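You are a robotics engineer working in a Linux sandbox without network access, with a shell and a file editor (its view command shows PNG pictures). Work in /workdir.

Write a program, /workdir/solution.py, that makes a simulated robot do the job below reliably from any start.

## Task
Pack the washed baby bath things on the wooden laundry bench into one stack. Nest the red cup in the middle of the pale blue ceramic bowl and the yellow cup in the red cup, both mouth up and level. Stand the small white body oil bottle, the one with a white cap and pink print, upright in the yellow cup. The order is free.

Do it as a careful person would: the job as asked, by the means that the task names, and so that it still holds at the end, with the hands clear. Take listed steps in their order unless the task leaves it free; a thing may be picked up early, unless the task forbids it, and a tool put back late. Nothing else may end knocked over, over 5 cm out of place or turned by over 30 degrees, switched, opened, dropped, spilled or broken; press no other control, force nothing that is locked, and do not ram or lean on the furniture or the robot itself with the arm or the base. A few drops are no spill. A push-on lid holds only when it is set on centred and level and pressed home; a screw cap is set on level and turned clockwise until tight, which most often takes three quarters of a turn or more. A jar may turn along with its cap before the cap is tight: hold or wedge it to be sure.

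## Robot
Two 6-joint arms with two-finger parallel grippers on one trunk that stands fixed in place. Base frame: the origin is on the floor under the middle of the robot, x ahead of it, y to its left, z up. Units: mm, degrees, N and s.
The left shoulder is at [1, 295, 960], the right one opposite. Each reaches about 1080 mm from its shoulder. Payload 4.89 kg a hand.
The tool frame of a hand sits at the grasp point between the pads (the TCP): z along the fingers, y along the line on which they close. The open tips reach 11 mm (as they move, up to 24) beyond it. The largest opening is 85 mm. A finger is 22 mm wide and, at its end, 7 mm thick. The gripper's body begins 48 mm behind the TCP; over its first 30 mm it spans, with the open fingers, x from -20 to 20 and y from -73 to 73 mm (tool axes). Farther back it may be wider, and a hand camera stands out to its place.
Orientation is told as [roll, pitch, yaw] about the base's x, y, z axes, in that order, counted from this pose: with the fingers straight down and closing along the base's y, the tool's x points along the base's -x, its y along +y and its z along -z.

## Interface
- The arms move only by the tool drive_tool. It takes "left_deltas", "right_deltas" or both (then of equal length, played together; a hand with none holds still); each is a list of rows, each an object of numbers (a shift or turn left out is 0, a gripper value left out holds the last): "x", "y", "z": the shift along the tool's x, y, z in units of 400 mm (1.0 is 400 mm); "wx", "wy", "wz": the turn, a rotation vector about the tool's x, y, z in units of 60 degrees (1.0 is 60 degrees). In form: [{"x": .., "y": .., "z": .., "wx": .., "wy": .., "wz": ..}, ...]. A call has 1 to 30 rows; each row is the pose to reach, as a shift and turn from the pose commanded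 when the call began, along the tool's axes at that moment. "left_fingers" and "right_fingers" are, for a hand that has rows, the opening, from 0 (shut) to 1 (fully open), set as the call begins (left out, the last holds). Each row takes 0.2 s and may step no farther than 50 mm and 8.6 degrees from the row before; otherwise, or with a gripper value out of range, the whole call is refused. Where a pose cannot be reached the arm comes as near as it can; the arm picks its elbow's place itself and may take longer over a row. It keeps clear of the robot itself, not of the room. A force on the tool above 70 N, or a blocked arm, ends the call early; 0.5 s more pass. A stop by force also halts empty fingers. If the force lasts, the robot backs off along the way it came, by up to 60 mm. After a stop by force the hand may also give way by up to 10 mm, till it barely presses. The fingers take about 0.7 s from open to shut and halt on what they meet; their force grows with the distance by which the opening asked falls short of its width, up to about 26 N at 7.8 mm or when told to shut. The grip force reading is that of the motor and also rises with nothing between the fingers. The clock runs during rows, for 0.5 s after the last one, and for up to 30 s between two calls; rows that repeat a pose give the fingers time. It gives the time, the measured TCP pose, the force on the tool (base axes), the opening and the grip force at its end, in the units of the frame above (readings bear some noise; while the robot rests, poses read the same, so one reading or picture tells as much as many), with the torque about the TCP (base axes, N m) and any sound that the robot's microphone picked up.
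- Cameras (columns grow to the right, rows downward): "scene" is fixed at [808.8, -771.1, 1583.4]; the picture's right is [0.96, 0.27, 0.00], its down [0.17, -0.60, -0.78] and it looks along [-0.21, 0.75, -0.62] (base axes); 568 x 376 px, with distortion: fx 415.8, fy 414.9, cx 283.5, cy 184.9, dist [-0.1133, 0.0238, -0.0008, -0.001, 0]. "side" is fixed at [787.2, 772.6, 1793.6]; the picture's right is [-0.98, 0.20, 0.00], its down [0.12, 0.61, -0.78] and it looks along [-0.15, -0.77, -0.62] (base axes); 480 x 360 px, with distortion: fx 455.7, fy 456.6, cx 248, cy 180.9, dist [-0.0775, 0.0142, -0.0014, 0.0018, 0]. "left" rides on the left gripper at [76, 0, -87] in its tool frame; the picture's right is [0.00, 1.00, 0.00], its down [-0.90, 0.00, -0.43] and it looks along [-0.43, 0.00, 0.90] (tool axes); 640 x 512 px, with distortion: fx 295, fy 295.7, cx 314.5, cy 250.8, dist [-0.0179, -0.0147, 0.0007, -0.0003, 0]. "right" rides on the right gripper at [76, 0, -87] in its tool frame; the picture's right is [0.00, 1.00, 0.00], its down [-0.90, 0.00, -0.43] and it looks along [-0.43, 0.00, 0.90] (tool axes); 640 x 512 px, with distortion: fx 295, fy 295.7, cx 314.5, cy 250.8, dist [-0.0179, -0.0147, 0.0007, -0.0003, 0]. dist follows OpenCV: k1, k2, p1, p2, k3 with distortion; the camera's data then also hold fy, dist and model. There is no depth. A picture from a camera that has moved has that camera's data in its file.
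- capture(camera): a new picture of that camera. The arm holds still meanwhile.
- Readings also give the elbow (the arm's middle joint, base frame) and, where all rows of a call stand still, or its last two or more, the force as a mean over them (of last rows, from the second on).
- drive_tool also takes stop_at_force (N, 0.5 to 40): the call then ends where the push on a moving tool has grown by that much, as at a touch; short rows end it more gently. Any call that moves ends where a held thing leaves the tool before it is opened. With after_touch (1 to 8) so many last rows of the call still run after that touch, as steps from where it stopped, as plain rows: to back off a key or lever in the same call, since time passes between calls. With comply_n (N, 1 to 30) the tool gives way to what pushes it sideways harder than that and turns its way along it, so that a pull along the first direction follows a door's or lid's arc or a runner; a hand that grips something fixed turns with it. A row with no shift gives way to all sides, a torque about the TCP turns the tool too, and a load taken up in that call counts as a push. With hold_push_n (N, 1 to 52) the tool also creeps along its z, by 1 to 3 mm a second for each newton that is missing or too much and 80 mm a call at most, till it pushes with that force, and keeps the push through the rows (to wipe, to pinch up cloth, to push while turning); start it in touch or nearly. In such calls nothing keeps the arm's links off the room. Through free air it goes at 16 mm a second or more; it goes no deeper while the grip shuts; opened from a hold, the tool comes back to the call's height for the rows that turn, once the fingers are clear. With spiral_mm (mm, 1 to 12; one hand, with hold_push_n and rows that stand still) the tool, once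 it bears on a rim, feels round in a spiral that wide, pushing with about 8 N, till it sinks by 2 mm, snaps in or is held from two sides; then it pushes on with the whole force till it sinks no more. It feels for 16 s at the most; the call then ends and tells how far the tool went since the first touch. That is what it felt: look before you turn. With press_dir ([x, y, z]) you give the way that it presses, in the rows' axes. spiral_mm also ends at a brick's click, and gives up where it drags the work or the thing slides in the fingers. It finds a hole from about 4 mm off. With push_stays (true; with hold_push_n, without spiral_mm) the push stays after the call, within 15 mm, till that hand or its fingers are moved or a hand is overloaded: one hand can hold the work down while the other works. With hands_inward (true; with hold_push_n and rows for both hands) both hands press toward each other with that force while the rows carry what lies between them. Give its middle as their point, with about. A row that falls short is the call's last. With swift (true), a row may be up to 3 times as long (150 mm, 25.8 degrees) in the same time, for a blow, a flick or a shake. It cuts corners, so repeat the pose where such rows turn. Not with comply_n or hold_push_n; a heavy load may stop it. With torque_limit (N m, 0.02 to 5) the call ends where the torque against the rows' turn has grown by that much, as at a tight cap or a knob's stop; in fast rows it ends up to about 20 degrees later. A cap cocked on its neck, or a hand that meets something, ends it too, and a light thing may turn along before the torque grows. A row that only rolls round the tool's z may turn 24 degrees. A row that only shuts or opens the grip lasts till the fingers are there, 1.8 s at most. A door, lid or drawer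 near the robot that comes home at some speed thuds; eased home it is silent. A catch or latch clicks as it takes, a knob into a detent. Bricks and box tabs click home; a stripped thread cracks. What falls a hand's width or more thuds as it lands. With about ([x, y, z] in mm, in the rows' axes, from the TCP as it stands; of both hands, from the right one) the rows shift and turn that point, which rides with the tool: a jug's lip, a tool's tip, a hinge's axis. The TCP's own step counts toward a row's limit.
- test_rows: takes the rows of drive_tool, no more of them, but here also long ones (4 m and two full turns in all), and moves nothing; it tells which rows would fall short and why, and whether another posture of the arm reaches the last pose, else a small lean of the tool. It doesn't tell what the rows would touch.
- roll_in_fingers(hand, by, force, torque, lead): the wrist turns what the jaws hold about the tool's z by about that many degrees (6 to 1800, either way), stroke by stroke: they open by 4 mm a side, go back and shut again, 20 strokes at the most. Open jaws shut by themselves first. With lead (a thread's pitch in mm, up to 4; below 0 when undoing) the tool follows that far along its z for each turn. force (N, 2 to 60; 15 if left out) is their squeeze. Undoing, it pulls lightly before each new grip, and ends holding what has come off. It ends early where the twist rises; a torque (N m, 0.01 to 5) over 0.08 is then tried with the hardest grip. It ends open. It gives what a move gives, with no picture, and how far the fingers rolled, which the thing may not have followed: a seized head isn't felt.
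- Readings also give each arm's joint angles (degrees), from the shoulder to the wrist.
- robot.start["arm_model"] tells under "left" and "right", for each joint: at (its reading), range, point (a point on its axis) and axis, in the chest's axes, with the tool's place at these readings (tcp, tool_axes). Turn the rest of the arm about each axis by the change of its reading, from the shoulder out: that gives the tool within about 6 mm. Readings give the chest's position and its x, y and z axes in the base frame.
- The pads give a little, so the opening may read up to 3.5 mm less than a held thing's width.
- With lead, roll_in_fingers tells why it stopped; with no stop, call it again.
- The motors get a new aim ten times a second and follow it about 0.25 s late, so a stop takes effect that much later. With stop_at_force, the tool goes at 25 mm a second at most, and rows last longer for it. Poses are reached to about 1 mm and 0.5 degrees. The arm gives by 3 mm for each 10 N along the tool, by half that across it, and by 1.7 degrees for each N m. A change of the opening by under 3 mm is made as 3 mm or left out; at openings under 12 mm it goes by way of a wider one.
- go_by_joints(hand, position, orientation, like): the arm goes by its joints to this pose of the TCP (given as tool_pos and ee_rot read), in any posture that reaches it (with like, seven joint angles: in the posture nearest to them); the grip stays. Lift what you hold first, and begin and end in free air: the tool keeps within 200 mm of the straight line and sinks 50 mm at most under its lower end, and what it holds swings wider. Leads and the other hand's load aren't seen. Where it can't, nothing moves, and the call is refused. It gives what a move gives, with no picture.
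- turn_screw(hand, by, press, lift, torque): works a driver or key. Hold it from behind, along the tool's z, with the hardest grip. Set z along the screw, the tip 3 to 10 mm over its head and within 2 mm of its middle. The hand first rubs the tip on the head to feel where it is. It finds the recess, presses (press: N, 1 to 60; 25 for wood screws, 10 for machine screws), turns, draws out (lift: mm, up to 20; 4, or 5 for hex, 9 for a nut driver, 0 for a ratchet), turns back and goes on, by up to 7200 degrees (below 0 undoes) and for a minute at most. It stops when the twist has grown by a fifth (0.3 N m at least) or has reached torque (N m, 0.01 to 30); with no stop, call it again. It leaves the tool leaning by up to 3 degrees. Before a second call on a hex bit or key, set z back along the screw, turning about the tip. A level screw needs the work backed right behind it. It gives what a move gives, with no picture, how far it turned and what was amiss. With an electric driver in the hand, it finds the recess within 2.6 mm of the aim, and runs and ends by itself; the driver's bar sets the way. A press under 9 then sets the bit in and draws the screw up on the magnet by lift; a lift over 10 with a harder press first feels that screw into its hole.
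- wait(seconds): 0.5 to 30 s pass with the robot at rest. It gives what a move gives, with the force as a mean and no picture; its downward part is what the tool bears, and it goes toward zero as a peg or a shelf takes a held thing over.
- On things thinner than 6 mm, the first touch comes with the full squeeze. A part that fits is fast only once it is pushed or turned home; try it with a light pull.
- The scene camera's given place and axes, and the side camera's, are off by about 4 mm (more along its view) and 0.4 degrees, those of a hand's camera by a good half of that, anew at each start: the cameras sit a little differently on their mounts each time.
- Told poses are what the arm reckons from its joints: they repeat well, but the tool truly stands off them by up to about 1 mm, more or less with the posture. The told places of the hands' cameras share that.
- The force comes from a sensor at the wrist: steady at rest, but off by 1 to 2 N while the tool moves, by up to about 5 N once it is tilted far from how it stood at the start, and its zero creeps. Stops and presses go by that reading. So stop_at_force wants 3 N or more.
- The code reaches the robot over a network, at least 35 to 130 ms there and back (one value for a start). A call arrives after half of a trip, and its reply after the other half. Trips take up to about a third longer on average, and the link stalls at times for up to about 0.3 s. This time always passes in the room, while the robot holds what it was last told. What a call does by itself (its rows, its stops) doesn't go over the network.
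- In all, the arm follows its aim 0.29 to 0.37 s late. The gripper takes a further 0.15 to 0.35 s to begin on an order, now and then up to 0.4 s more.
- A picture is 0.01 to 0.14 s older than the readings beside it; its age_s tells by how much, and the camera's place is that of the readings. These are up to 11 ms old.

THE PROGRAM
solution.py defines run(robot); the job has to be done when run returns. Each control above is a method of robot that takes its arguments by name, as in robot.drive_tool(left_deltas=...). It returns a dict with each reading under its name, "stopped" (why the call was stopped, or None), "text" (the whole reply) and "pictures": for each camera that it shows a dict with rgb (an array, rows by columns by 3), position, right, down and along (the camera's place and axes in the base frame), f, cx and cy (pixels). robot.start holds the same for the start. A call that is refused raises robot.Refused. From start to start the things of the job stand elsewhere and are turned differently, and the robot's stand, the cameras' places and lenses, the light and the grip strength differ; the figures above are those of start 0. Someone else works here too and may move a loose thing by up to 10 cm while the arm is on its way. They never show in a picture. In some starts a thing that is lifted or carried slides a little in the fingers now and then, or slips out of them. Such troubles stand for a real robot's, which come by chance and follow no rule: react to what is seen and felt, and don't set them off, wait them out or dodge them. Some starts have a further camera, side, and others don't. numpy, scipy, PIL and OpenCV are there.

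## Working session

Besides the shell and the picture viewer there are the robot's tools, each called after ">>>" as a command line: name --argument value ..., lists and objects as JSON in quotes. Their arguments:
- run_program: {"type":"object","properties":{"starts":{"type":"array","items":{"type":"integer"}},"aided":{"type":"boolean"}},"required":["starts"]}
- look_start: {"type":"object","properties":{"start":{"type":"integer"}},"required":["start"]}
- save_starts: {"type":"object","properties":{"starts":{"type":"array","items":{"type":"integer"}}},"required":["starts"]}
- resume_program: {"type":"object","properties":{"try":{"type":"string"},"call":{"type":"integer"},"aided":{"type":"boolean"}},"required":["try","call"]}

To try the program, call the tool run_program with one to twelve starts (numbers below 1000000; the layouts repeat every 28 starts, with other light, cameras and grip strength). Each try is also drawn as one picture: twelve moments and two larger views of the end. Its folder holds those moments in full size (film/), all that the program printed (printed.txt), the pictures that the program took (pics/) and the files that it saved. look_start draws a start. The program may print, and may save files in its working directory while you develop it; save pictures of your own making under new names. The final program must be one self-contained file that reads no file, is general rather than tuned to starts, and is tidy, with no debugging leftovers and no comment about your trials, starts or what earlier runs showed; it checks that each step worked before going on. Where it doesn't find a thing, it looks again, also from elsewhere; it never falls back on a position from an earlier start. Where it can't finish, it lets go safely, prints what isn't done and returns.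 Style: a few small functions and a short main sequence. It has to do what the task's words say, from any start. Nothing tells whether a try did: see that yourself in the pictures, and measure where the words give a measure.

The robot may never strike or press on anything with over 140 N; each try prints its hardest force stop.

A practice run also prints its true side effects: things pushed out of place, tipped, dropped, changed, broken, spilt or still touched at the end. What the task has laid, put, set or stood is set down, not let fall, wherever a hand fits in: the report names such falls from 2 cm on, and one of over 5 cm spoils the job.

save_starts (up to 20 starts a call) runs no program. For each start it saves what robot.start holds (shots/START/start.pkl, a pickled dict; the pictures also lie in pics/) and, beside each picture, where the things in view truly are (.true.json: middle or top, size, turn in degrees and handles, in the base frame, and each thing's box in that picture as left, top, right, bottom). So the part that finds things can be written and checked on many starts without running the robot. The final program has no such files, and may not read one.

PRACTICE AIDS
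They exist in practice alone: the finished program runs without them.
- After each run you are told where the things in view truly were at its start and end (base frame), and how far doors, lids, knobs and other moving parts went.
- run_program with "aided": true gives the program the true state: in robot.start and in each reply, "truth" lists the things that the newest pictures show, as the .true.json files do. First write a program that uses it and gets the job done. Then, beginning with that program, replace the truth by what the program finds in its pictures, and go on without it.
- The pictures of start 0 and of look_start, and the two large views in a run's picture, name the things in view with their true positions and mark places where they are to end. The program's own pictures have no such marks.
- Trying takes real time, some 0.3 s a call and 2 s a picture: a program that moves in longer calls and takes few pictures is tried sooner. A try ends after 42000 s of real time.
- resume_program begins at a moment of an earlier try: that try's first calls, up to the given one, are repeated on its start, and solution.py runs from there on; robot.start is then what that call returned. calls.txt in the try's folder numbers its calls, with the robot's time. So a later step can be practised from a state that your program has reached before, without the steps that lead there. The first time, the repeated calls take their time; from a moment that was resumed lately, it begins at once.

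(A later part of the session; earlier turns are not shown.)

```bash
cd /workdir/dev; wc -l main.py; sed -n 1,470p main.py
```

```text
903 main.py
"""Nest the red cup in the bowl and the yellow cup in the red one, then stand the bottle in it.

Lengths are in mm and angles in degrees. A pose is [x, y, z, roll, pitch, yaw] in the base frame.
"""
from dataclasses import dataclass, replace
from functools import lru_cache
from itertools import product

import cv2
import numpy as np
from scipy import ndimage
from scipy.spatial.transform import Rotation

BOWL, RED, YELLOW, BOTTLE = STACK = ("bowl", "red cup", "yellow cup", "bottle")
SIDE = {"left": 1, "right": -1}
UP = np.array([0.0, 0.0, 1.0])
BENCH = 900.0
AREA = np.array([[500.0, -660.0], [1180.0, 580.0]])
CELL = 5.0
FLOOR_THICKNESS = 4.0
DETOUR = 40.0
ATTEMPTS = 14
CAMERA_IN_TOOL = np.array([76.0, 0.0, -87.0])

# Bodies of revolution: convex parts, each a list of (height, radius).
SHAPES = {
    BOWL: [[(0, 27), (15, 42), (30, 53), (45, 58), (61, 60)]],
    RED: [[(0, 30), (45, 37)]],
    YELLOW: [[(0, 26), (45, 32)]],
    BOTTLE: [[(0, 15), (3, 16), (64, 16), (72, 15.2), (80, 12.3), (87, 8)], [(89, 9), (110, 9)]],
}


@dataclass(frozen=True)
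class Grip:
    name: str
    height: float        # place on the thing's axis that comes between the pads
    width: float         # of the thing at that place
    depth: float         # how far the finger tips reach beyond that place
    approach: float      # opening on the way in
    release: float       # opening on the way out
    lift: float          # rise that takes the fingers clear of the thing
    pitches: tuple       # leans of the hand from the thing's axis, about the closing line
    nesting: float = -1  # largest pitch with which the hand fits into the stack
    rolls: tuple = (0,)  # leans of the hand along the closing line
    lays: bool = False   # serves only to lay a fallen thing down again, in a handier way


GRIPS = [
    Grip(RED, 45, 74, 12, 85, 77.5, 45, (0, 10, 20, 35, 45, 60), 20, rolls=(0, 9, -9)),
    Grip(YELLOW, 45, 64, 12, 80, 68, 45, (0, 10, 20, 35, 45, 60), 20),
    Grip(BOTTLE, 68, 32, 16, 62, 52, 80, (0, 15, 25, 35, 45, 55, 65, 80), 65),
    Grip(RED, 16, 67, 5, 77, 77, 70, (70, 85, 100, 115, 130), lays=True),
    Grip(YELLOW, 16, 58, 5, 70, 70, 70, (70, 85, 100, 115, 130), lays=True),
    Grip(BOTTLE, 55, 32, 6, 44, 44, 70, (60, 80, 100, 120, 135), lays=True),
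    Grip(BOTTLE, 14, 32, 6, 44, 44, 70, (80, 100, 120, 135), lays=True),
]

# Freedoms of a fit, as rows of (shift, turn); a unit of turn moves a point 40 mm away by 1 mm.
SLIDE, SWIVEL, FREE = np.eye(6)[:2], np.eye(6)[[0, 1, 5]], np.eye(6)


class Setback(Exception):
    """A step did not work; the bench has to be looked at afresh."""


# ---------------------------------------------------------------- geometry

def unit(v):
    return v / np.maximum(np.linalg.norm(v, axis=-1, keepdims=True), 1e-9)


def axes(pose):
    return Rotation.from_euler("xyz", pose[3:], degrees=True).as_matrix() * [-1, 1, -1]


def turn_of(tool_axes):
    return Rotation.from_matrix(tool_axes * [-1, 1, -1]).as_euler("xyz", degrees=True)


def raised(pose, rise):
    return pose + np.r_[rise * UP, 0, 0, 0]


def path(way, step):
    """Poses along the way points, from the second on, no more than step and 7 degrees apart."""
    poses = []
    for start, end in zip(way, way[1:]):
        count = max(np.linalg.norm((end - start)[:3]) / step, np.abs(end - start)[3:].sum() / 7)
        poses += list(np.linspace(start, end, int(count) + 2)[1:])
    return poses


@dataclass(frozen=True, eq=False)
class Thing:
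    name: str
    foot: np.ndarray
    axis: np.ndarray
    score: float = 0.0

    @property
    def height(self):
        return SHAPES[self.name][-1][-1][0]

    @property
    def radius(self):
        return max(r for _, r in SHAPES[self.name][0])

    @property
    def middle(self):
        return self.foot + self.axis * self.height / 2

    @property
    def tilt(self):
        return np.degrees(np.arccos(np.clip(self.axis[2], -1, 1)))

    @property
    def frame(self):
        heading = np.degrees(np.arctan2(self.axis[1], self.axis[0]))
        return Rotation.from_euler("yz", [self.tilt, heading], degrees=True).as_matrix()

    def rings(self, profile=None, count=48):
        turn = np.linspace(0, 2 * np.pi, count, endpoint=False)
        circle = np.c_[np.cos(turn), np.sin(turn), 0 * turn]
        local = [r * circle + h * UP for h, r in profile or sum(SHAPES[self.name], [])]
        return self.foot + np.vstack(local) @ self.frame.T

    def gap(self, points, hollow=False, wider=0.0):
        """Signed distance of points from the thing's enclosing cylinder, less its cavity if hollow."""
        along = (points - self.foot) @ self.axis
        across = np.linalg.norm(points - self.foot - along[:, None] * self.axis, axis=1)
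        gap = np.maximum(across - self.radius - wider, np.abs(along - self.height / 2) - self.height / 2)
        if hollow:
            gap = np.maximum(gap, np.interp(along, *zip(*SHAPES[self.name][0])) - 3 - across)
        return gap

    def nudged(self, step):
        axis = Rotation.from_rotvec(step[3:] / 40).apply(self.axis)
        return replace(self, foot=self.middle + step[:3] - axis * self.height / 2, axis=axis)

    def in_tool(self, pose):
        return replace(self, foot=(self.foot - pose[:3]) @ axes(pose), axis=self.axis @ axes(pose))

    def in_base(self, pose):
        return replace(self, foot=pose[:3] + axes(pose) @ self.foot, axis=axes(pose) @ self.axis)


def apart(a, b):
    return np.linalg.norm((a.middle - b.middle)[:2])


# ---------------------------------------------------------------- the shape of hand and arm

def tip_length(opening):
    return np.sqrt(56.8**2 - (37.1 - (85 - opening) / 2) ** 2) - 32


def gripper_boxes(opening):
    tip, half = tip_length(opening), opening / 2
    finger = [((-11, half, tip - 37), (11, half + 8, tip)),
              ((-7, half, tip - 33), (7, half + 15, tip - 16)),
              ((-14, half, tip - 58), (14, half + 24, tip - 33)),
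              ((-20, 25, -78), (20, 63 + opening / 8.5, -45))]
    mirrored = [((a[0], -b[1], a[2]), (b[0], -a[1], b[2])) for a, b in finger]
    return finger + mirrored + [((-30, -40, -85), (30, 40, -64))]


def box_points(low, high, spacing):
    ticks = [np.linspace(a, b, 2 + int((b - a) / spacing)) for a, b in zip(low, high)]
    points = np.stack(np.meshgrid(*ticks), -1).reshape(-1, 3)
    return points[((points == low) | (points == high)).any(1)]


@lru_cache(None)
def hand_points(opening):
    wrist, camera, back = ((-40, -40, -240), (40, 40, -85)), ((40, -22, -122), (104, 22, -78)), ((-55, -18, -120), (-33, 18, -80))
    return np.vstack([box_points(*box, 10) for box in gripper_boxes(opening)]
                     + [box_points(*box, 20) for box in (wrist, camera, back)])


def shoulder(hand):
    return np.array([60.0, 420.0 * SIDE[hand], 960.0])


def posture(hand, pose):
    """The arm's stretch, the twist of its last joint, and the places of its wrist housings."""
    x, y, z = axes(pose).T
    wrist = pose[:3] - 242 * z - shoulder(hand)
    plane = np.arctan2(wrist[1], wrist[0]) + SIDE[hand] * np.arcsin(134 / max(np.hypot(*wrist[:2]), 135))
    normal = np.array([-np.sin(plane), np.cos(plane), 0])
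    inner = wrist - 100 * unit(np.cross(z, normal))
    forearm = inner + 134 * SIDE[hand] * normal
    twist = abs(np.degrees(np.arctan2(normal @ x, normal @ y))) if abs(normal @ z) < 0.88 else 180
    return np.linalg.norm(forearm), twist, shoulder(hand) + [wrist, inner, forearm]


def reachable(hand, pose):
    stretch, twist, _ = posture(hand, pose)
    return stretch < 809 and twist < 135 and abs(pose[5]) < 170


def within_reach(hand, pose):
    inward = np.r_[unit((shoulder(hand) - pose[:3])[:2]), 0, 0, 0, 0]
    return next((p for p in pose + np.arange(0, 400, 5)[:, None] * inward if posture(hand, p)[0] < 809), pose)


# ---------------------------------------------------------------- pictures

def ramp(x, low, high):
    return np.clip((x - low) / (high - low), 0, 1)


def sample(image, pixels):
    return cv2.remap(image, pixels.astype(np.float32), None, cv2.INTER_LINEAR)


class View:
    """A picture with its camera, a mask of what is not hidden, and how like each thing its pixels are."""

    def __init__(self, picture, error=np.zeros(3)):
        self.axes = np.float32([picture["right"], picture["down"], picture["along"]])
        self.origin = np.float32(picture["position"] + error @ self.axes)
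        self.focal = np.float32([picture["f"], picture.get("fy", picture["f"])])
        self.centre = np.float32([picture["cx"], picture["cy"]])
        self.dist = np.float32(picture.get("dist", [0] * 5))
        self.rgb = cv2.GaussianBlur(picture["rgb"].astype(np.float32), (0, 0), 0.8)
        self.free = np.ones(self.rgb.shape[:2], np.float32)
        r, g, b = cv2.split(self.rgb + 1)
        self.likeness = {
            BOWL: ramp(b / r, 0.7, 0.88) * ramp(b, 40, 90),
            RED: ramp((r - g) / (r + 12), 0.36, 0.6),
            YELLOW: ramp((g - b) / (g + 12), 0.45, 0.65) * ramp(g / r, 0.58, 0.7),
            BOTTLE: ramp(b / r, 0.52, 0.9) * ramp(b, 25, 85),
        }

    def project(self, points):
        seen = np.float32(points - self.origin) @ self.axes.T
        depth = np.maximum(seen[..., 2], 1)
        x, y = seen[..., 0] / depth, seen[..., 1] / depth
        k1, k2, p1, p2, k3 = self.dist
        r = np.minimum(x * x + y * y, 2.5)
        gain = 1 + r * (k1 + r * (k2 + r * k3))
        bent = np.stack([x * gain + 2 * p1 * x * y + p2 * (r + 2 * x * x),
                         y * gain + 2 * p2 * x * y + p1 * (r + 2 * y * y)], -1)
        return np.clip(bent * self.focal + self.centre, -5000, 5000)

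    def rays(self):
        pixels = np.dstack(np.indices(self.free.shape)[::-1]).astype(np.float32)
        matrix = np.vstack([np.c_[np.diag(self.focal), self.centre], UP])
        ideal = cv2.undistortPoints(pixels.reshape(-1, 1, 2), matrix, self.dist).reshape(pixels.shape)
        return np.dstack([ideal, np.ones_like(self.free)]) @ self.axes

    def scale(self, point):
        return self.focal[0] / max((point - self.origin) @ self.axes[2], 30)

    def contrast(self, pixels, step):
        ahead, behind = sample(self.rgb, pixels + step), sample(self.rgb, pixels - step)
        return np.linalg.norm(ahead - behind, axis=2) / (np.linalg.norm(ahead + behind, axis=2) / 2 + 60)

    def hide(self, points):
        cv2.fillConvexPoly(self.free, cv2.convexHull(self.project(points).astype(np.int32)), 0)


def tool_of(picture, pose):
    return np.r_[picture["position"] - axes(pose) @ CAMERA_IN_TOOL, pose[3:]]


def mount_error(picture, pose, opening):
    """How far a hand camera sits off its told place, from the bare metal strips on the finger tips.

    Both long edges and the rear end of both strips have to show, each by itself."""
    low, high, back = opening / 2 + 2.1, opening / 2 + 7.5, tip_length(opening) - 37
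    marks = [((10.7, s * y, z), (0, s * way, 0))
             for s in (1, -1) for y, way in ((low, 1), (high, -1)) for z in back + np.linspace(2, 17, 6)]
    marks += [((10.7, s * y, back), UP) for s in (1, -1) for y in np.linspace(low + 1, high - 1, 6)]
    spots, inward = np.array(marks).transpose(1, 0, 2) @ axes(pose).T
    view, error = View(picture), np.zeros(3)
    grey = view.rgb.mean(2)
    for pitch in (1.0, 0.2):
        trials = error + pitch * (np.indices((21, 21, 21)).reshape(3, -1).T - 10)
        places = tool_of(picture, pose)[:3] + spots - (trials @ view.axes)[:, None]
        gap = inward * (0.3 + pitch / 2)
        steps = sample(grey, view.project(places + gap)) - sample(grey, view.project(places - gap))
        contrast = np.exp(np.log(np.maximum(steps.reshape(-1, 6, 6).mean(2), 0) + 5).mean(1))
        error = trials[contrast.argmax()]
    return error if contrast.max() > 20 else np.zeros(3)


# ---------------------------------------------------------------- finding things by their outlines

def outline(view, thing, nested):
    """Points on the thing's outline and their outward directions in the picture.

    Of the bowl and of a nested cup only the rim is taken, of the nested bottle what stands above it."""
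    parts = SHAPES[thing.name]
    if thing.name == BOWL or (nested and thing.name != BOTTLE):
        parts = [parts[0][-1:]]
    clouds = [thing.rings(part) for part in parts]
    hulls = [cloud[cv2.convexHull(view.project(cloud), returnPoints=False)[:, 0]] for cloud in clouds]
    shadows = [view.project(hull) for hull in hulls]
    points, normals = [], []
    for i, (hull, shadow) in enumerate(zip(hulls, shadows)):
        run = np.r_[0, np.cumsum(np.linalg.norm(shadow - np.roll(shadow, -1, 0), axis=1))]
        stops = np.linspace(0, run[-1], 30 if i else 72, endpoint=False)
        spots = np.stack([np.interp(stops, run, np.r_[c, c[0]]) for c in hull.T], -1)
        pixels = view.project(spots)
        tangent = unit(np.roll(pixels, -1, 0) - np.roll(pixels, 1, 0))
        keep = (spots - thing.foot) @ thing.axis > (44 if nested else -1)
        for other in shadows[:i] + shadows[i + 1:]:
            keep &= [cv2.pointPolygonTest(other, p, True) < -2 for p in pixels.tolist()]
        points.append(spots[keep])
        normals.append(np.c_[tangent[:, 1], -tangent[:, 0]][keep])
    return np.vstack(points), np.vstack(normals)


def edges(view, thing, nested, reach):
    """For each visible outline point and each offset across it, how surely the thing's edge runs there, and how sharply."""
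    points, normals = outline(view, thing, nested)
    spots, offsets = view.project(points), np.arange(-int(reach) - 3, int(reach) + 4.0)
    pixels = spots[:, None] + offsets[:, None] * normals[:, None]
    like, free = sample(view.likeness[thing.name], pixels), sample(view.free, pixels)
    across, along = (view.contrast(pixels[:, 3:-3], way[:, None]) for way in (normals, normals[:, ::-1] * [-1, 1]))
    # Glare bleaches an edge: the colour of the body makes up for it, and where all is bleached nothing is seen.
    body = (0.7 * spots + 0.3 * spots.mean(0))[None]
    share = (sample(view.likeness[thing.name], body) * sample(view.free, body)).sum() / (sample(view.free, body).sum() + 1)
    bleached = sample(view.rgb, pixels[:, np.abs(offsets) <= 3]).mean(2).min(1) > 225
    # The bottle's white is a poor guide, and none at all in the shade of the hand.
    trust = 1.0 if thing.name != BOTTLE else 0.5 * (view.scale(thing.middle) < 1.1)
    tint = np.maximum(np.maximum(like[:, :-6], like[:, 1:-5]), 0.6 * ramp(share, 0.15, 0.5) * (thing.name in (RED, YELLOW)))
    colour = 1 - trust * (1 - np.sqrt(tint))
    sure = across**2 / (across**2 + 10 * along**2 + 0.015**2) * colour * free[:, :-6] * free[:, 6:]
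    sharp = sure * across / (across + 0.1) * (1 - 0.6 * trust * like[:, 6:] ** 2)
    sure[bleached] = np.maximum(sure[bleached], 0.45)
    seen = (free[:, np.abs(offsets) == 3] > 0.99).all(1)
    return points[seen], normals[seen], offsets[3:-3], sure[seen], sharp[seen]


def scored(thing, views, nested=False):
    """The thing with a score from 0 to 1 for how well the weaker three quarters of its outline show."""
    slack = 1.0 if len(views) == 1 else 2.5
    found = np.concatenate([edges(view, thing, nested, 1 + slack * view.scale(thing.middle))[3].max(1) for view in views])
    found = np.sort(found)[:len(found) * 3 // 4]
    return replace(thing, score=found.sum() / max(len(found), 20 * len(views)))


def fit(thing, views, freedom=SLIDE, nested=False, reach=8.0):
    """Draw the thing's outline onto the edges in the views, from coarse to fine."""
    for spread in np.geomspace(reach, 0.7, 12):
        stiffness, pull = 0.3 * np.eye(len(freedom)), np.zeros(len(freedom))
        for view in views:
            sigma = max(spread * view.scale(thing.middle), 1.5)
            points, normals, offsets, _, sharp = edges(view, thing, nested, 2.5 * sigma)
            belief = sharp**3 * np.exp(-0.5 * (offsets / sigma) ** 2)
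            target = belief @ offsets / (belief.sum(1) + 1e-9)
            weight = belief.max(1) / (belief.max(1) + 0.02)
            motion = freedom[:, None, :3] + np.cross(freedom[:, None, 3:] / 40, points - thing.middle)
            slope = ((view.project(points + motion) - view.project(points)) * normals).sum(2)
            stiffness += (slope * weight) @ slope.T
            pull += (slope * weight) @ target
        thing = thing.nudged(np.linalg.solve(stiffness, pull) @ freedom)
    return scored(thing, views, nested)


def best(things, count):
    return sorted(things, key=lambda thing: -thing.score)[:count]


def posed(name, tilt=0, heading=0, rise=0):
    """The thing with its middle over the origin and its lowest point so far above the bench."""
    thing = Thing(name, np.zeros(3), Rotation.from_euler("yz", [tilt, heading], degrees=True).apply(UP))
    return replace(thing, foot=np.r_[-thing.middle[:2], BENCH + rise - thing.rings()[:, 2].min()])


def around(places, reach):
    return np.array([np.min(places, 0)[:2] - reach, np.max(places, 0)[:2] + reach])


def candidates(model, views, count, area=AREA):
    """Shifts of the model over the bench at which all views show a patch of its colour."""
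    grid = np.dstack(np.meshgrid(*[np.arange(a, b, 6.0) for a, b in area.T]))
    grid = np.dstack([grid, 0 * grid[..., 0]])
    h, r = model.height, model.radius
    if model.name == BOWL:
        core = model.rings([(h, 0.9 * r)], 9)
    else:
        core = model.rings([(0.15 * h, 0.6 * r), (0.6 * h, 0.6 * r), (0.9 * h, 0.3 * r)], 3)
    total, weight = 3 * np.log(0.15), 3
    for view in views:
        like = view.likeness[model.name]
        size = int(5 * r * view.scale(np.r_[area.mean(0), BENCH])) + 1
        patch = like * (1 - 0.55 * cv2.blur(like, (size, size)))
        for point in core:
            pixels = view.project(grid + point)
            free = sample(view.free, pixels)
            total, weight = total + free * np.log(sample(patch, pixels) + 0.15), weight + free
    merit = np.exp(total / weight)
    peaks = (merit == ndimage.maximum_filter(merit, 7)) & (merit > 0.28)
    return best([replace(model, foot=model.foot + shift, score=m) for shift, m in zip(grid[peaks], merit[peaks])], count)


def search(models, views, freedom, handicap=0.0, area=AREA):
    """Fits that start from the likeliest places of the models; the handicap comes off their scores."""
    guesses = [guess for model in models for guess in candidates(model, views, max(20 // len(models), 2), area)]
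    return [replace(thing, score=thing.score - handicap) for thing in (fit(g, views, freedom) for g in best(guesses, 24))]


def find(name, views, trail):
    """The thing standing or lying on the bench, or askew along the trail of its last carry; None if not seen."""
    (_, low), (height, high) = SHAPES[name][0][0], SHAPES[name][0][-1]
    on_side = 90 - np.degrees(max(high - low, 0) / height)
    doubt = 0.2 if name == BOTTLE else 0.1
    found = search([posed(name)], views, SLIDE)
    found += search([posed(name, on_side, heading) for heading in range(0, 360, 30)], views, SWIVEL, doubt)
    if trail:
        askew = [posed(name, *how) for how in product((20, 50, 85), range(0, 360, 45), (6, 30, 55))]
        found += search(askew, views, FREE, doubt + 0.04, around(trail, 110))
        found += search([posed(name, 180)], views, SLIDE, doubt, around(trail, 110))
    return next((thing for thing in best(found, 1) if thing.score > 0.42), None)


def find_bowl(views, area=AREA):
    found = best(search([posed(BOWL)], views, SLIDE, area=area), 1)
    if not found or found[0].score < 0.58:
        raise Setback("the bowl is not to be seen")
    return found[0]


def find_stack(bowl, views, names):
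    """The bowl and the things that sit level in the middle of it, from the bottom up."""
    stack = [bowl]
    for name in names[1:]:
        thing = fit(Thing(name, stack[-1].foot + FLOOR_THICKNESS * UP, UP), views, nested=True, reach=4)
        if thing.score < 0.12 or apart(thing, stack[-1]) > (14 if name == BOTTLE else 7):
            break
        stack.append(thing)
    while len(stack) > 1 and (stack[-1].score < 0.5 or fit(stack[-1], views, FREE, nested=True, reach=2).tilt > 14):
        stack.pop()
    return stack


def find_all(views, trails):
    """The stack and the loose things; what has fallen onto the stack is masked to see what is under it."""
    bowl, names, loose = find_bowl(views), list(STACK), []
    while len(stack := find_stack(bowl, views, names)) < len(names):
        name = names.pop()
        if thing := find(name, views, trails.get(name)):
            loose.append(thing)
            for view in views if apart(thing, bowl) < bowl.radius else []:
                view.hide(thing.rings())
    return stack, loose


# ---------------------------------------------------------------- the room over the bench

def surface(view, others):
    """The place that each pixel shows, by matching with views from nearby; NaN where that is unsure."""
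    def window(image):
        return cv2.blur(image, (7, 7))

    def texture(v):
        return np.log(v.rgb[..., 0] + 20) + np.log(v.rgb[..., 2] + 20)

    rays = view.rays()
    rays = rays / np.maximum(-rays[..., 2:], 0.2)
    own, textures = texture(view), [texture(other) for other in others]
    mean = window(own)
    spread = window(own * own) - mean * mean
    levels, matches = np.arange(BENCH - 18, BENCH + 270, 6, np.float32), []
    for level in levels:
        places, match = view.origin + rays * (view.origin[2] - level), 1
```

```bash
cd /workdir/dev; sed -n 470,900p main.py
```

```text
        places, match = view.origin + rays * (view.origin[2] - level), 1
        for other, image in zip(others, textures):
            pixels = other.project(places)
            warped = sample(image, pixels)
            middle = window(warped)
            alike = 2 * (window(own * warped) - mean * middle) / (spread + window(warped * warped) - middle**2 + 6e-4)
            match = np.minimum(match, alike * (window(sample(other.free, pixels)) > 0.99))
        matches.append(np.uint8(100 * np.clip(match, 0, 1)))
    index, top = np.argmax(matches, 0), np.max(matches, 0)
    rival = np.max([match * (np.abs(index - i) > 4) for i, match in enumerate(matches)], 0)
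    sure = (top > 60) & (top > rival + 10) & (cv2.erode(view.free, np.ones((13, 13))) > 0)
    index = cv2.filterSpeckles(np.where(sure, index, -9).astype(np.int16), -9, 50, 1)[0]
    return view.origin + rays * np.where(index >= 0, view.origin[2] - levels[index], np.nan)[..., None]


def confirmed(places, view, seen):
    """The places, less those through which another view sees something lower."""
    points = places[np.isfinite(places[..., 2])]
    column, row = view.project(points).round().astype(int).T
    heights = np.pad(seen[..., 2], 1, constant_values=np.nan)
    lower = [heights[np.clip(row + 1 + i, 0, heights.shape[0] - 1), np.clip(column + 1 + j, 0, heights.shape[1] - 1)] < points[:, 2] - 25
             for i, j in product((-4, 0, 4), repeat=2)]
    return points[np.sum(lower, 0) < 5]


def distances(cells):
    """Each cell's distance, in cells, from the nearest marked one."""
    flat = np.array([cv2.distanceTransform(np.uint8(~layer), cv2.DIST_L2, 0) for layer in np.moveaxis(cells, 2, 0)])
    squares, levels = np.minimum(flat, 200) ** 2, np.arange(len(flat), dtype=np.float32)[:, None, None]
    return np.sqrt(np.dstack([(squares + (levels - level) ** 2).min(0) for level in levels]))


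class World:
    """The things of the job, which of them are stacked, and the distance to everything else."""

    def __init__(self, views, stack, loose, points):
        self.views, self.stacked = views, [thing.name for thing in stack]
        self.things = {thing.name: thing for thing in stack + loose}
        for thing in stack + loose:
            points = points[(thing.gap(points) > 12) | (points[:, 2] < BENCH + 10)]
        bins = [np.arange(a, b + 1, CELL) for a, b in zip([*AREA[0], BENCH - CELL / 2], [*AREA[1], BENCH + 400])]
        counts = np.float32(np.histogramdd(points, bins)[0])
        dense = (counts > 0) & (ndimage.uniform_filter(counts, 3) * 27 > 25)
        solid = np.logical_or.accumulate(dense[..., ::-1], 2)[..., ::-1]
        self.bare = solid[..., 0] & ~solid[..., 3]
        # Specks and thin spikes are mismatches: what counts rests on a broad patch a little lower.
        islands = ndimage.label(solid, np.ones((3, 3, 1)) * [0, 1, 0])[0]
        broad = solid & (np.bincount(islands.ravel())[islands] > 9)
        solid &= broad[..., np.maximum(np.arange(solid.shape[2]) - 3, 3)]
        self.field = CELL * np.where(solid, 0.5 - distances(~solid), distances(solid) - 0.5)

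    def gaps(self, points, ignore=(), hollow=(), wider=0.0):
        cells = (points - [*(AREA[0] + CELL / 2), BENCH]) / CELL
        gaps = np.minimum(ndimage.map_coordinates(self.field, cells.T, order=1, mode="nearest"), points[:, 2] - BENCH + 4)
        for name, thing in self.things.items():
            if name not in ignore:
                gaps = np.minimum(gaps, thing.gap(points, name in hollow, wider))
        return gaps

    def room(self, hand, pose, opening, load=None, **options):
        """The least distance of hand, wrist and load from anything on the bench."""
        points = hand_points(opening) if load is None else np.vstack([hand_points(opening), load.rings(count=12)])
        points = np.vstack([posture(hand, pose)[2], pose[:3] + points @ axes(pose).T])
        gaps = self.gaps(points, **options)
        return min(gaps[:3].min() - 65, gaps[3:].min())

    def free_spots(self, thing):
        """Bare places on the bench to stand the thing on, well apart, the nearest first."""
        cells = np.argwhere(ndimage.minimum_filter(ndimage.uniform_filter(self.bare * 1.0, 7), 21) > 0.15)
        spots = np.c_[AREA[0] + CELL * (cells + 0.5), np.full(len(cells), BENCH)]
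        spots = spots[self.gaps(spots + 90 * UP, [thing.name]) > 50]
        for point in replace(thing, foot=12 * UP, axis=UP).rings([(0, 0), (0, thing.radius + 5)], 8):
            spots = spots[self.gaps(spots + point, [thing.name]) > 12]
        chosen = []
        while len(spots) and len(chosen) < 10:
            chosen.append(spots[np.linalg.norm(spots - thing.middle, axis=1).argmin()])
            spots = spots[np.linalg.norm(spots - chosen[-1], axis=1) > 70]
        return chosen


# ---------------------------------------------------------------- planning

@dataclass(frozen=True, eq=False)
class Plan:
    hand: str
    grip: Grip
    load: Thing              # the thing in the tool's frame, once it is held
    cost: float
    pose: np.ndarray = None  # of the hand at the pick
    spot: np.ndarray = None  # place on the bench for the thing, or None for the stack


def cramped(room):
    return max(18 - room, 0) ** 2 / 8 if room > -2.5 else np.inf


def strain(hand, pose):
    stretch, twist, _ = posture(hand, pose)
    return max(stretch - 720, 0) / 20 + max(stretch - 795, 0) / 2 + (twist / 60) ** 2


def grasp_pose(thing, plan, turn):
    """The pose with this turn at which the thing sits in the hand as planned."""
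    pinch = plan.load.foot + plan.grip.height * plan.load.axis
    return np.r_[thing.foot + plan.grip.height * thing.axis - axes(np.r_[0, 0, 0, turn]) @ pinch, turn]


def upright_turn(load, yaw):
    """The hand's turn with this yaw at which the load is upright."""
    x, y, z = load.axis
    return np.r_[np.degrees([np.arcsin(y), np.arctan2(x, -z)]), yaw]


def setting_pose(plan, foot, yaw):
    """The pose with this yaw that stands the load, or lays it, on the given place."""
    turn = upright_turn(plan.load, yaw)
    turn[1] -= plan.grip.lays * np.copysign(90, turn[1])
    load = plan.load.in_base(np.r_[0, 0, 0, turn])
    return np.r_[foot - [*load.middle[:2], load.rings()[:, 2].min()], turn]


def holds(name):
    """The ways to hold the thing, and for each whether the hand fits into the stack and sees it."""
    for hand, grip in product(SIDE, [grip for grip in GRIPS if grip.name == name]):
        for pitch, roll in product(sorted({s * p for p in grip.pitches for s in (1, -1)}), grip.rolls):
            if not roll or abs(pitch) <= grip.nesting:
                axis = UP @ axes(np.r_[0, 0, 0, roll, pitch, 0])
                pinch = (tip_length(grip.width) - grip.depth - 0.4 * abs(roll)) * UP
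                load = Thing(name, pinch - grip.height * axis, axis)
                cost = DETOUR if grip.lays else (pitch / 20) ** 2 + abs(roll) / 3
                yield Plan(hand, grip, load, cost), abs(pitch) <= grip.nesting and pitch <= 25


def target(world, plan):
    """Where the load's foot is to stand."""
    if plan.spot is not None:
        return plan.spot
    return world.things[STACK[STACK.index(plan.load.name) - 1]].foot + FLOOR_THICKNESS * UP


def hover_rise(foot):
    return BENCH + 90 - foot[2]


def laying_cost(world, plan, pose):
    """A load is laid best with room round it and ahead of it, pointing at the robot."""
    thing = plan.load.in_base(raised(pose, 14))
    ahead = thing.middle + [90 * thing.axis + 30 * UP, 150 * thing.axis + 70 * UP]
    room = min(world.gaps(thing.rings(count=12), [thing.name]).min(), world.gaps(ahead, [thing.name]).min() - 35)
    return cramped(room) + 20 + 20 * thing.axis[:2] @ unit((thing.middle - shoulder(plan.hand))[:2])


def setting_yaw(world, plan):
    """The cost and the yaw of the best way to set the load down."""
    hand, name, foot = plan.hand, plan.load.name, target(world, plan)
    stack = world.stacked if plan.spot is None else []
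    options = dict(ignore=[name] + (stack if name != BOTTLE else []), hollow=stack)
    ways = [(np.inf, 0)]
    for yaw in range(-165, 166, 15):
        pose = setting_pose(plan, foot, yaw)
        above = raised(pose, hover_rise(foot))
        if reachable(hand, pose) and reachable(hand, above):
            cost = cramped(world.room(hand, pose, plan.grip.release, **options)) + strain(hand, above)
            ways.append((cost + (laying_cost(world, plan, pose) if plan.grip.lays else 0), yaw))
    return min(ways)


def with_pick(world, thing, plan, tried):
    """The plan with the best pose at which to take the thing; poses near those tried before cost more."""
    hand, grip, ways = plan.hand, plan.grip, [replace(plan, cost=np.inf)]
    for yaw in range(-180, 180, 10):
        tool = thing.frame @ axes(np.r_[0, 0, 0, upright_turn(plan.load, yaw)])
        if tool[2, 2] > -0.4 or abs(tool[2, 1]) > 0.3:
            continue
        pose = grasp_pose(thing, plan, turn_of(tool))
        way = [raised(pose, rise) for rise in (0, 18, grip.lift)]
        if all(reachable(hand, p) for p in way):
            room = min(world.room(hand, p, grip.approach, ignore=[thing.name], hollow=world.stacked) for p in way)
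            repeats = sum(old.hand == hand and np.abs(old.pose - pose).max() < 25 for old in tried)
            ways.append(replace(plan, cost=plan.cost + cramped(room) + strain(hand, way[-1]) + 15 * repeats, pose=pose))
    return min(ways, key=lambda way: way.cost)


def plan_transfer(world, thing, tried):
    """The best way to bring the thing into the stack, or first onto a handier spot on the bench."""
    spots = [spot for spot in world.free_spots(thing) if thing.tilt > 10 or np.linalg.norm(spot - thing.foot) > 80]
    options = []
    for hold, nests in holds(thing.name):
        plan = with_pick(world, thing, hold, tried)
        options += [plan] * nests + [replace(plan, cost=plan.cost + DETOUR + i, spot=spot) for i, spot in enumerate(spots)]
    chosen, lowest = None, np.inf
    for plan in sorted(options, key=lambda plan: plan.cost):
        if plan.cost < lowest and (cost := plan.cost + setting_yaw(world, plan)[0]) < lowest:
            chosen, lowest = plan, cost
    if chosen is None:
        raise Setback(f"there is no room to take the {thing.name}")
    return chosen


def route(world, hand, start, goal, opening, load):
    """Poses that lead to the goal, as low over the bench as leaves good room."""
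    margin, options = (50, {}) if load is None else (25, dict(ignore=[load.name], wider=60))
    routes = []
    for level in np.arange(BENCH + (170 if load is None else 90), BENCH + 340, 20):
        way = [start] + [raised(p, max(level - p[2], 0)) for p in (start, goal)] + [goal]
        poses = [within_reach(hand, pose) for pose in path(way, 28)]
        lack = np.array([max(margin - world.room(hand, p, opening, load, **options), 0) for p in poses])
        routes.append(((lack**2).sum() + 2 * level, poses))
    return min(routes, key=lambda route: route[0])[1]


# ---------------------------------------------------------------- driving the robot

class Arms:
    """The robot's controls in terms of poses, and the plan of the thing that is held."""

    def __init__(self, robot):
        self.robot, self.readings, self.held = robot, robot.start, None
        self.errors = {hand: mount_error(self.picture(hand), self.pose(hand), self.opening(hand)) for hand in SIDE}

    def pose(self, hand):
        return np.r_[self.readings[hand + "_tool_pos"], self.readings[hand + "_ee_rot"]]

    def opening(self, hand):
        return self.readings[hand + "_opening"]

    def picture(self, camera):
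        return self.robot.capture(camera=camera)["pictures"][camera]

    def look(self, hand):
        picture = self.picture(hand)
        view, tool = View(picture, self.errors[hand]), tool_of(picture, self.pose(hand))
        for box in gripper_boxes(self.opening(hand)):
            view.hide(tool[:3] + box_points(*box, 15) @ axes(tool).T)
        return view

    def drive(self, hand, poses, **options):
        start = self.pose(hand)
        rows = []
        for pose in poses:
            shift = (pose - start)[:3] @ axes(start) / 400
            turn = Rotation.from_matrix(axes(start).T @ axes(pose)).as_rotvec(degrees=True) / 60
            rows.append(dict(zip(("x", "y", "z", "wx", "wy", "wz"), np.r_[shift, turn].tolist())))
        self.readings = self.robot.drive_tool(**{hand + "_deltas": rows}, **options)
        if self.held and self.opening(self.held.hand) < self.held.grip.width - 7.5:
            name, self.held = self.held.load.name, None
            raise Setback(f"the {name} slipped out of the fingers")

    def follow(self, hand, poses, **options):
        """Go through the poses; False if something stopped the hand or it fell short."""
        for first in range(0, len(poses), 28):
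            rows = poses[first:first + 28]
            self.drive(hand, rows + rows[-1:], **options)
            miss = np.abs(self.pose(hand) - rows[-1])
            if self.readings["stopped"] or miss[:3].max() > 8 or miss[3:].max() > 3:
                return False
        return True

    def move(self, hand, *way, **options):
        poses = [within_reach(hand, pose) for pose in path([self.pose(hand), *way], 30)]
        if not self.follow(hand, poses, **options):
            raise Setback(f"the {hand} hand did not get where it was sent")

    def fingers(self, hand, opening):
        self.drive(hand, [self.pose(hand)] * 6, **{hand + "_fingers": opening / 85})

    def travel(self, world, hand, goal):
        opening, load = round(min(self.opening(hand), 85)), self.held and self.held.load
        self.move(hand, *route(world, hand, self.pose(hand), goal, opening, load))

    def park(self, hand):
        """Let go of anything, rise straight out of the things, and go back beside the robot."""
        if self.readings[hand + "_finger_force"] > 3:
            self.fingers(hand, min(self.opening(hand) + 10, 85))
        rest, pose = np.array([430, 480 * SIDE[hand], BENCH + 300, 0, 0, 0.0]), self.pose(hand)
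        if np.abs(pose - rest).max() > 5:
            self.move(hand, raised(pose, max(BENCH + 260 - pose[2], 0)), rest)
        if self.opening(hand) < 84:
            self.fingers(hand, 85)


# ---------------------------------------------------------------- the steps of the job

def survey(arms, attempt, trails):
    """Look over the bench with both hands, from other places at each attempt."""
    dx, dy, dz = [(0, 0, 0), (-15, -60, -20), (-30, 70, 0), (-45, 0, -20)][attempt % 4]
    sets = []
    for hand, y in (("left", 70), ("right", -200)):
        views = []
        for ahead, aside in ((-30, 70), (0, 0), (65, 30)):
            pose = np.array([675 + dx + ahead, y + dy + aside * SIDE[hand], BENCH + 360 + dz, 0, -15, 0.0])
            arms.move(hand, pose)
            views.append(arms.look(hand))
        arms.park(hand)
        sets.append(views)
    views = [view for first, _, last in sets for view in (first, last)]
    stack, loose = find_all(views, trails)
    (left, by_left), (right, by_right) = [(middle, surface(middle, [first, last])) for first, middle, last in sets]
    points = np.vstack([confirmed(by_left, right, by_right), confirmed(by_right, left, by_left)])
    return World(views, stack, loose, points)


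def sight(world, thing, view):
    """The thing's place by a look from close by, which has to bear out where it was thought to be."""
    upright = thing.tilt < 1
    freedom = SLIDE if upright else SWIVEL
    seen = fit(thing, [view], freedom, reach=5)
    if seen.score < (0.35 if upright and thing.name != BOTTLE else 0.53) or apart(seen, thing) > 14:
        raise Setback(f"the {thing.name} is not where it was")
    return fit(seen, [view] + world.views, freedom, reach=3) if thing.name == BOTTLE else seen


def pick(arms, world, thing, plan):
    hand, grip = plan.hand, plan.grip
    arms.fingers(hand, grip.approach)
    arms.travel(world, hand, raised(plan.pose, grip.lift))
    thing = sight(world, thing, arms.look(hand))
    pose = grasp_pose(thing, plan, plan.pose[3:])
    arms.move(hand, raised(pose, grip.lift - 15), pose, stop_at_force=6)
    if thing.tilt < 1 and apart(sight(world, thing, arms.look(hand)), thing) > 5:
        raise Setback(f"the {thing.name} is not between the fingers")
    arms.fingers(hand, grip.width - 10)
    if not -6 < arms.opening(hand) - grip.width < 3:
        raise Setback(f"the fingers did not close on the {thing.name}")
    arms.held = replace(plan, pose=pose)
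    arms.move(hand, raised(pose, grip.lift))


def watch_load(arms, view):
    """Follow a slide of the load in the fingers, and mask the load in the view."""
    pose = arms.pose(arms.held.hand)
    x, y, z = axes(pose).T
    freedom = np.array([[*y, 0, 0, 0], [*x, 0, 0, 0], [*z, 0, 0, 0], [0, 0, 0, *y]])
    still = fit(arms.held.load.in_base(pose), [view], freedom[:1], reach=1.5)
    slid = best([fit(replace(still, foot=still.foot + rise * UP), [view], freedom, reach=4) for rise in (7, 0, -7, -14)], 1)[0]
    if slid.score > max(1.25 * still.score, 0.45):
        arms.held = replace(arms.held, load=slid.in_tool(pose))
    view.hide(arms.held.load.in_base(pose).rings())


def watch_stack(world, view):
    """Bring the places of the bowl and of what is nested in it up to date."""
    bowl = fit(world.things[BOWL], [view], reach=5)
    if bowl.score < 0.62:
        bowl = find_bowl([view], around([bowl.foot], 130))
    stack = find_stack(bowl, [view], world.stacked)
    world.things.update({thing.name: thing for thing in stack})
    if len(stack) < len(world.stacked):
        raise Setback(f"the {STACK[len(stack)]} is not seated in the {stack[-1].name}")


def lower(arms, pose):
    """Lower the load gently towards the pose; True if it came to bear at about that height."""
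    hand = arms.held.hand
    start, near = arms.pose(hand), raised(pose, 20)
    rows = path([start, raised(pose, start[2] - pose[2]), near], 10) + path([near, raised(pose, -10)], 2)
    arms.follow(hand, rows, stop_at_force=4)
    return bool(arms.readings["stopped"]) and arms.pose(hand)[2] - pose[2] < 19


def release(arms):
    plan, arms.held = arms.held, None
    arms.fingers(plan.hand, plan.grip.release)
    arms.move(plan.hand, raised(arms.pose(plan.hand), 80))


def place(arms, world):
    """Carry the load over its place, aim by sight and set it down."""
    hand, name, yaw = arms.held.hand, arms.held.load.name, None
    for _ in range(6):
        if yaw is None:
            cost, yaw = setting_yaw(world, arms.held)
            if not np.isfinite(cost):
                raise Setback(f"there is no room to set the {name} down")
        foot = target(world, arms.held)
        aim = setting_pose(arms.held, foot, yaw)
        arms.travel(world, hand, raised(aim, hover_rise(foot)))
        view = arms.look(hand)
        watch_load(arms, view)
        if arms.held.spot is None:
            watch_stack(world, view)
        pose = setting_pose(arms.held, target(world, arms.held), yaw)
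        shift = np.abs(pose - aim).max()
        if shift > 15:
            yaw = None
        elif shift < 4:
            if lower(arms, pose):
                return release(arms)
            arms.move(hand, raised(pose, hover_rise(foot)))
    raise Setback(f"the {name} would not go into its place")


def build(arms, world, tried, trails):
    """Add the missing things to the stack, as far as can be done without a fresh survey."""
    for name in STACK[len(world.stacked):]:
        if name not in world.things:
            raise Setback(f"the {name} is not to be seen")
        plan = plan_transfer(world, world.things[name], tried)
        tried.append(plan)
        arms.park("left" if plan.hand == "right" else "right")
        pick(arms, world, world.things[name], plan)
        trails[name] = [world.things[name].middle, target(world, plan)]
        place(arms, world)
        if plan.spot is not None:
            return
        world.stacked.append(name)
        watch_stack(world, arms.look(plan.hand))


def withdraw(arms, world):
    """Put whatever is still held back where it was taken, and take both hands away."""
    if arms.held:
        arms.travel(world, arms.held.hand, raised(arms.held.pose, arms.held.grip.lift))
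        lower(arms, arms.held.pose)
        release(arms)
    for hand in SIDE:
        arms.park(hand)


def run(robot):
    arms, world, tried, trails, missing = Arms(robot), None, [], {}, STACK[1:]
    for attempt in range(ATTEMPTS):
        try:
            withdraw(arms, world)
            world = survey(arms, attempt, trails)
            missing = STACK[len(world.stacked):]
            if not missing:
                print("The stack is complete.")
                return
            if attempt < ATTEMPTS - 2:
                build(arms, world, tried, trails)
```

```bash
cd /workdir/dev; sed -n 900,910p main.py; sed -i 's/if seen.score < (0.35 if upright/if seen.score < (0.45 if upright/' main.py; grep -n "0.45 if upright" main.py; cat build.sh; cp main.py main_v7.py; sh build.sh; wc -l ../solution.py; cat harness.py
```

```text
                build(arms, world, tried, trails)
        except (Setback, robot.Refused) as trouble:
            print(f"Looking again: {trouble}.")
    print(f"Not done: at the last look the stack still lacked the {', the '.join(missing)}.")
777:    if seen.score < (0.45 if upright and thing.name != BOTTLE else 0.53) or apart(seen, thing) > 14:
cd /workdir/dev; cat main.py harness.py > ../solution.py
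963 ../solution.py


# ======== dev harness
import pickle, time, traceback
_log = open('log.txt', 'w'); _T = {}; _prev = {}
def _p(*a): print(*a, file=_log, flush=True)
def _r(x, n=1): return np.round(np.asarray(x, float), n).tolist()
def _truth(L):
    for t in L.get('truth') or []:
        n = t['name']
        if n == 'stacking cup': n = RED if max(t['size']) > 70 else YELLOW
        n = {'rinse bowl': BOWL, 'travel bottle': BOTTLE}.get(n, n)
        if 'centre' in t and (n in STACK or n == 'travel bottle cap'): _T[n] = t
    for n in STACK:
        if n in _T:
            v = _T[n]['centre'] + [_T[n]['tilt']]
            if n in _prev and np.abs(np.subtract(v, _prev[n])).max() > 1: _p('          *', n, v)
            _prev[n] = v
def _d(t):
    if t is None: return None
    e = _r((t.middle - _T[t.name]['centre']) - (2.5 * t.axis if t.name == BOTTLE else 0)) if t.name in _T else ''
    return f'{t.name}@{_r(t.middle, 0)} tilt {t.tilt:.0f} sc {t.score:.2f} err {e}'
class _Proxy:
    def __init__(s, r): s.r = r; s.start = s.last = r.start; s.Refused = r.Refused; s.n = 0; s.k = 0; _truth(r.start)
    def __getattr__(s, name):
        def call(**a):
            s.n += 1
            if s.n > 700: raise RuntimeError('budget')
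            L = getattr(s.r, name)(**a)
            if name == 'capture':
                _truth(L); c = a['camera']; pic = dict(L['pictures'][c]); pic['rgb'] = cv2.imencode('.png', pic['rgb'])[1]
                pickle.dump(dict(pic=pic, state={k: v for k, v in s.last.items() if k not in ('pictures', 'truth')}, truth=dict(_T)), open(f'snap{s.k:02d}_{c}.pkl', 'wb')); _p(f'   {s.n} snap{s.k:02d}', c); s.k += 1
            else:
                s.last = L; h = 'left' if 'left_deltas' in a else 'right'
                _p(f'   {s.n} t{L["t"]:.0f}', h, L[h + '_tool_pos'], L[h + '_ee_rot'], 'Fz', L[h + '_force'][2], 'open', L[h + '_opening'], L[h + '_finger_force'], (L['stopped'] or '')[:110], [L[k] for k in L if 'sound' in k] or '')
                _truth(L)
            return L
        return call
def _wrap(name, show):
    f = globals()[name]
    def g(*a, **k):
        try: o = f(*a, **k)
        except Setback as e: _p('!!', name, e); raise
        _p(name, show(o, *a)); return o
    globals()[name] = g
_wrap('survey', lambda w, *a: (w.stacked, [_d(t) for t in w.things.values()]))
_wrap('plan_transfer', lambda p, w, t, *a: (t.name, p.hand, _r(p.cost), _r(p.pose, 0), p.spot, 'grip', p.grip.height, _r(upright_turn(p.load, 0)[1], 0), 'room', _r(w.room(p.hand, p.pose, p.grip.approach, ignore=[t.name], hollow=w.stacked))))
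_wrap('sight', lambda t, *a: _d(t))
_wrap('watch_load', lambda o, arms, *a: _d(arms.held.load.in_base(arms.pose(arms.held.hand))))
_wrap('watch_stack', lambda o, w, *a: [_d(w.things[n]) for n in w.stacked])
_wrap('lower', lambda o, arms, pose: (bool(o), _r(arms.pose(arms.held.hand)[2] - pose[2]), _r(pose)))
_wrap('mount_error', lambda o, *a: _r(o))
_wrap('pick', lambda *a: '')
_wrap('place', lambda *a: '')
_run = run
def run(robot):
    t = time.time()
    try: _run(_Proxy(robot))
    except Exception: traceback.print_exc()
    import resource; _p('real', round(time.time() - t), 'MB', resource.getrusage(0).ru_maxrss // 1024)
```

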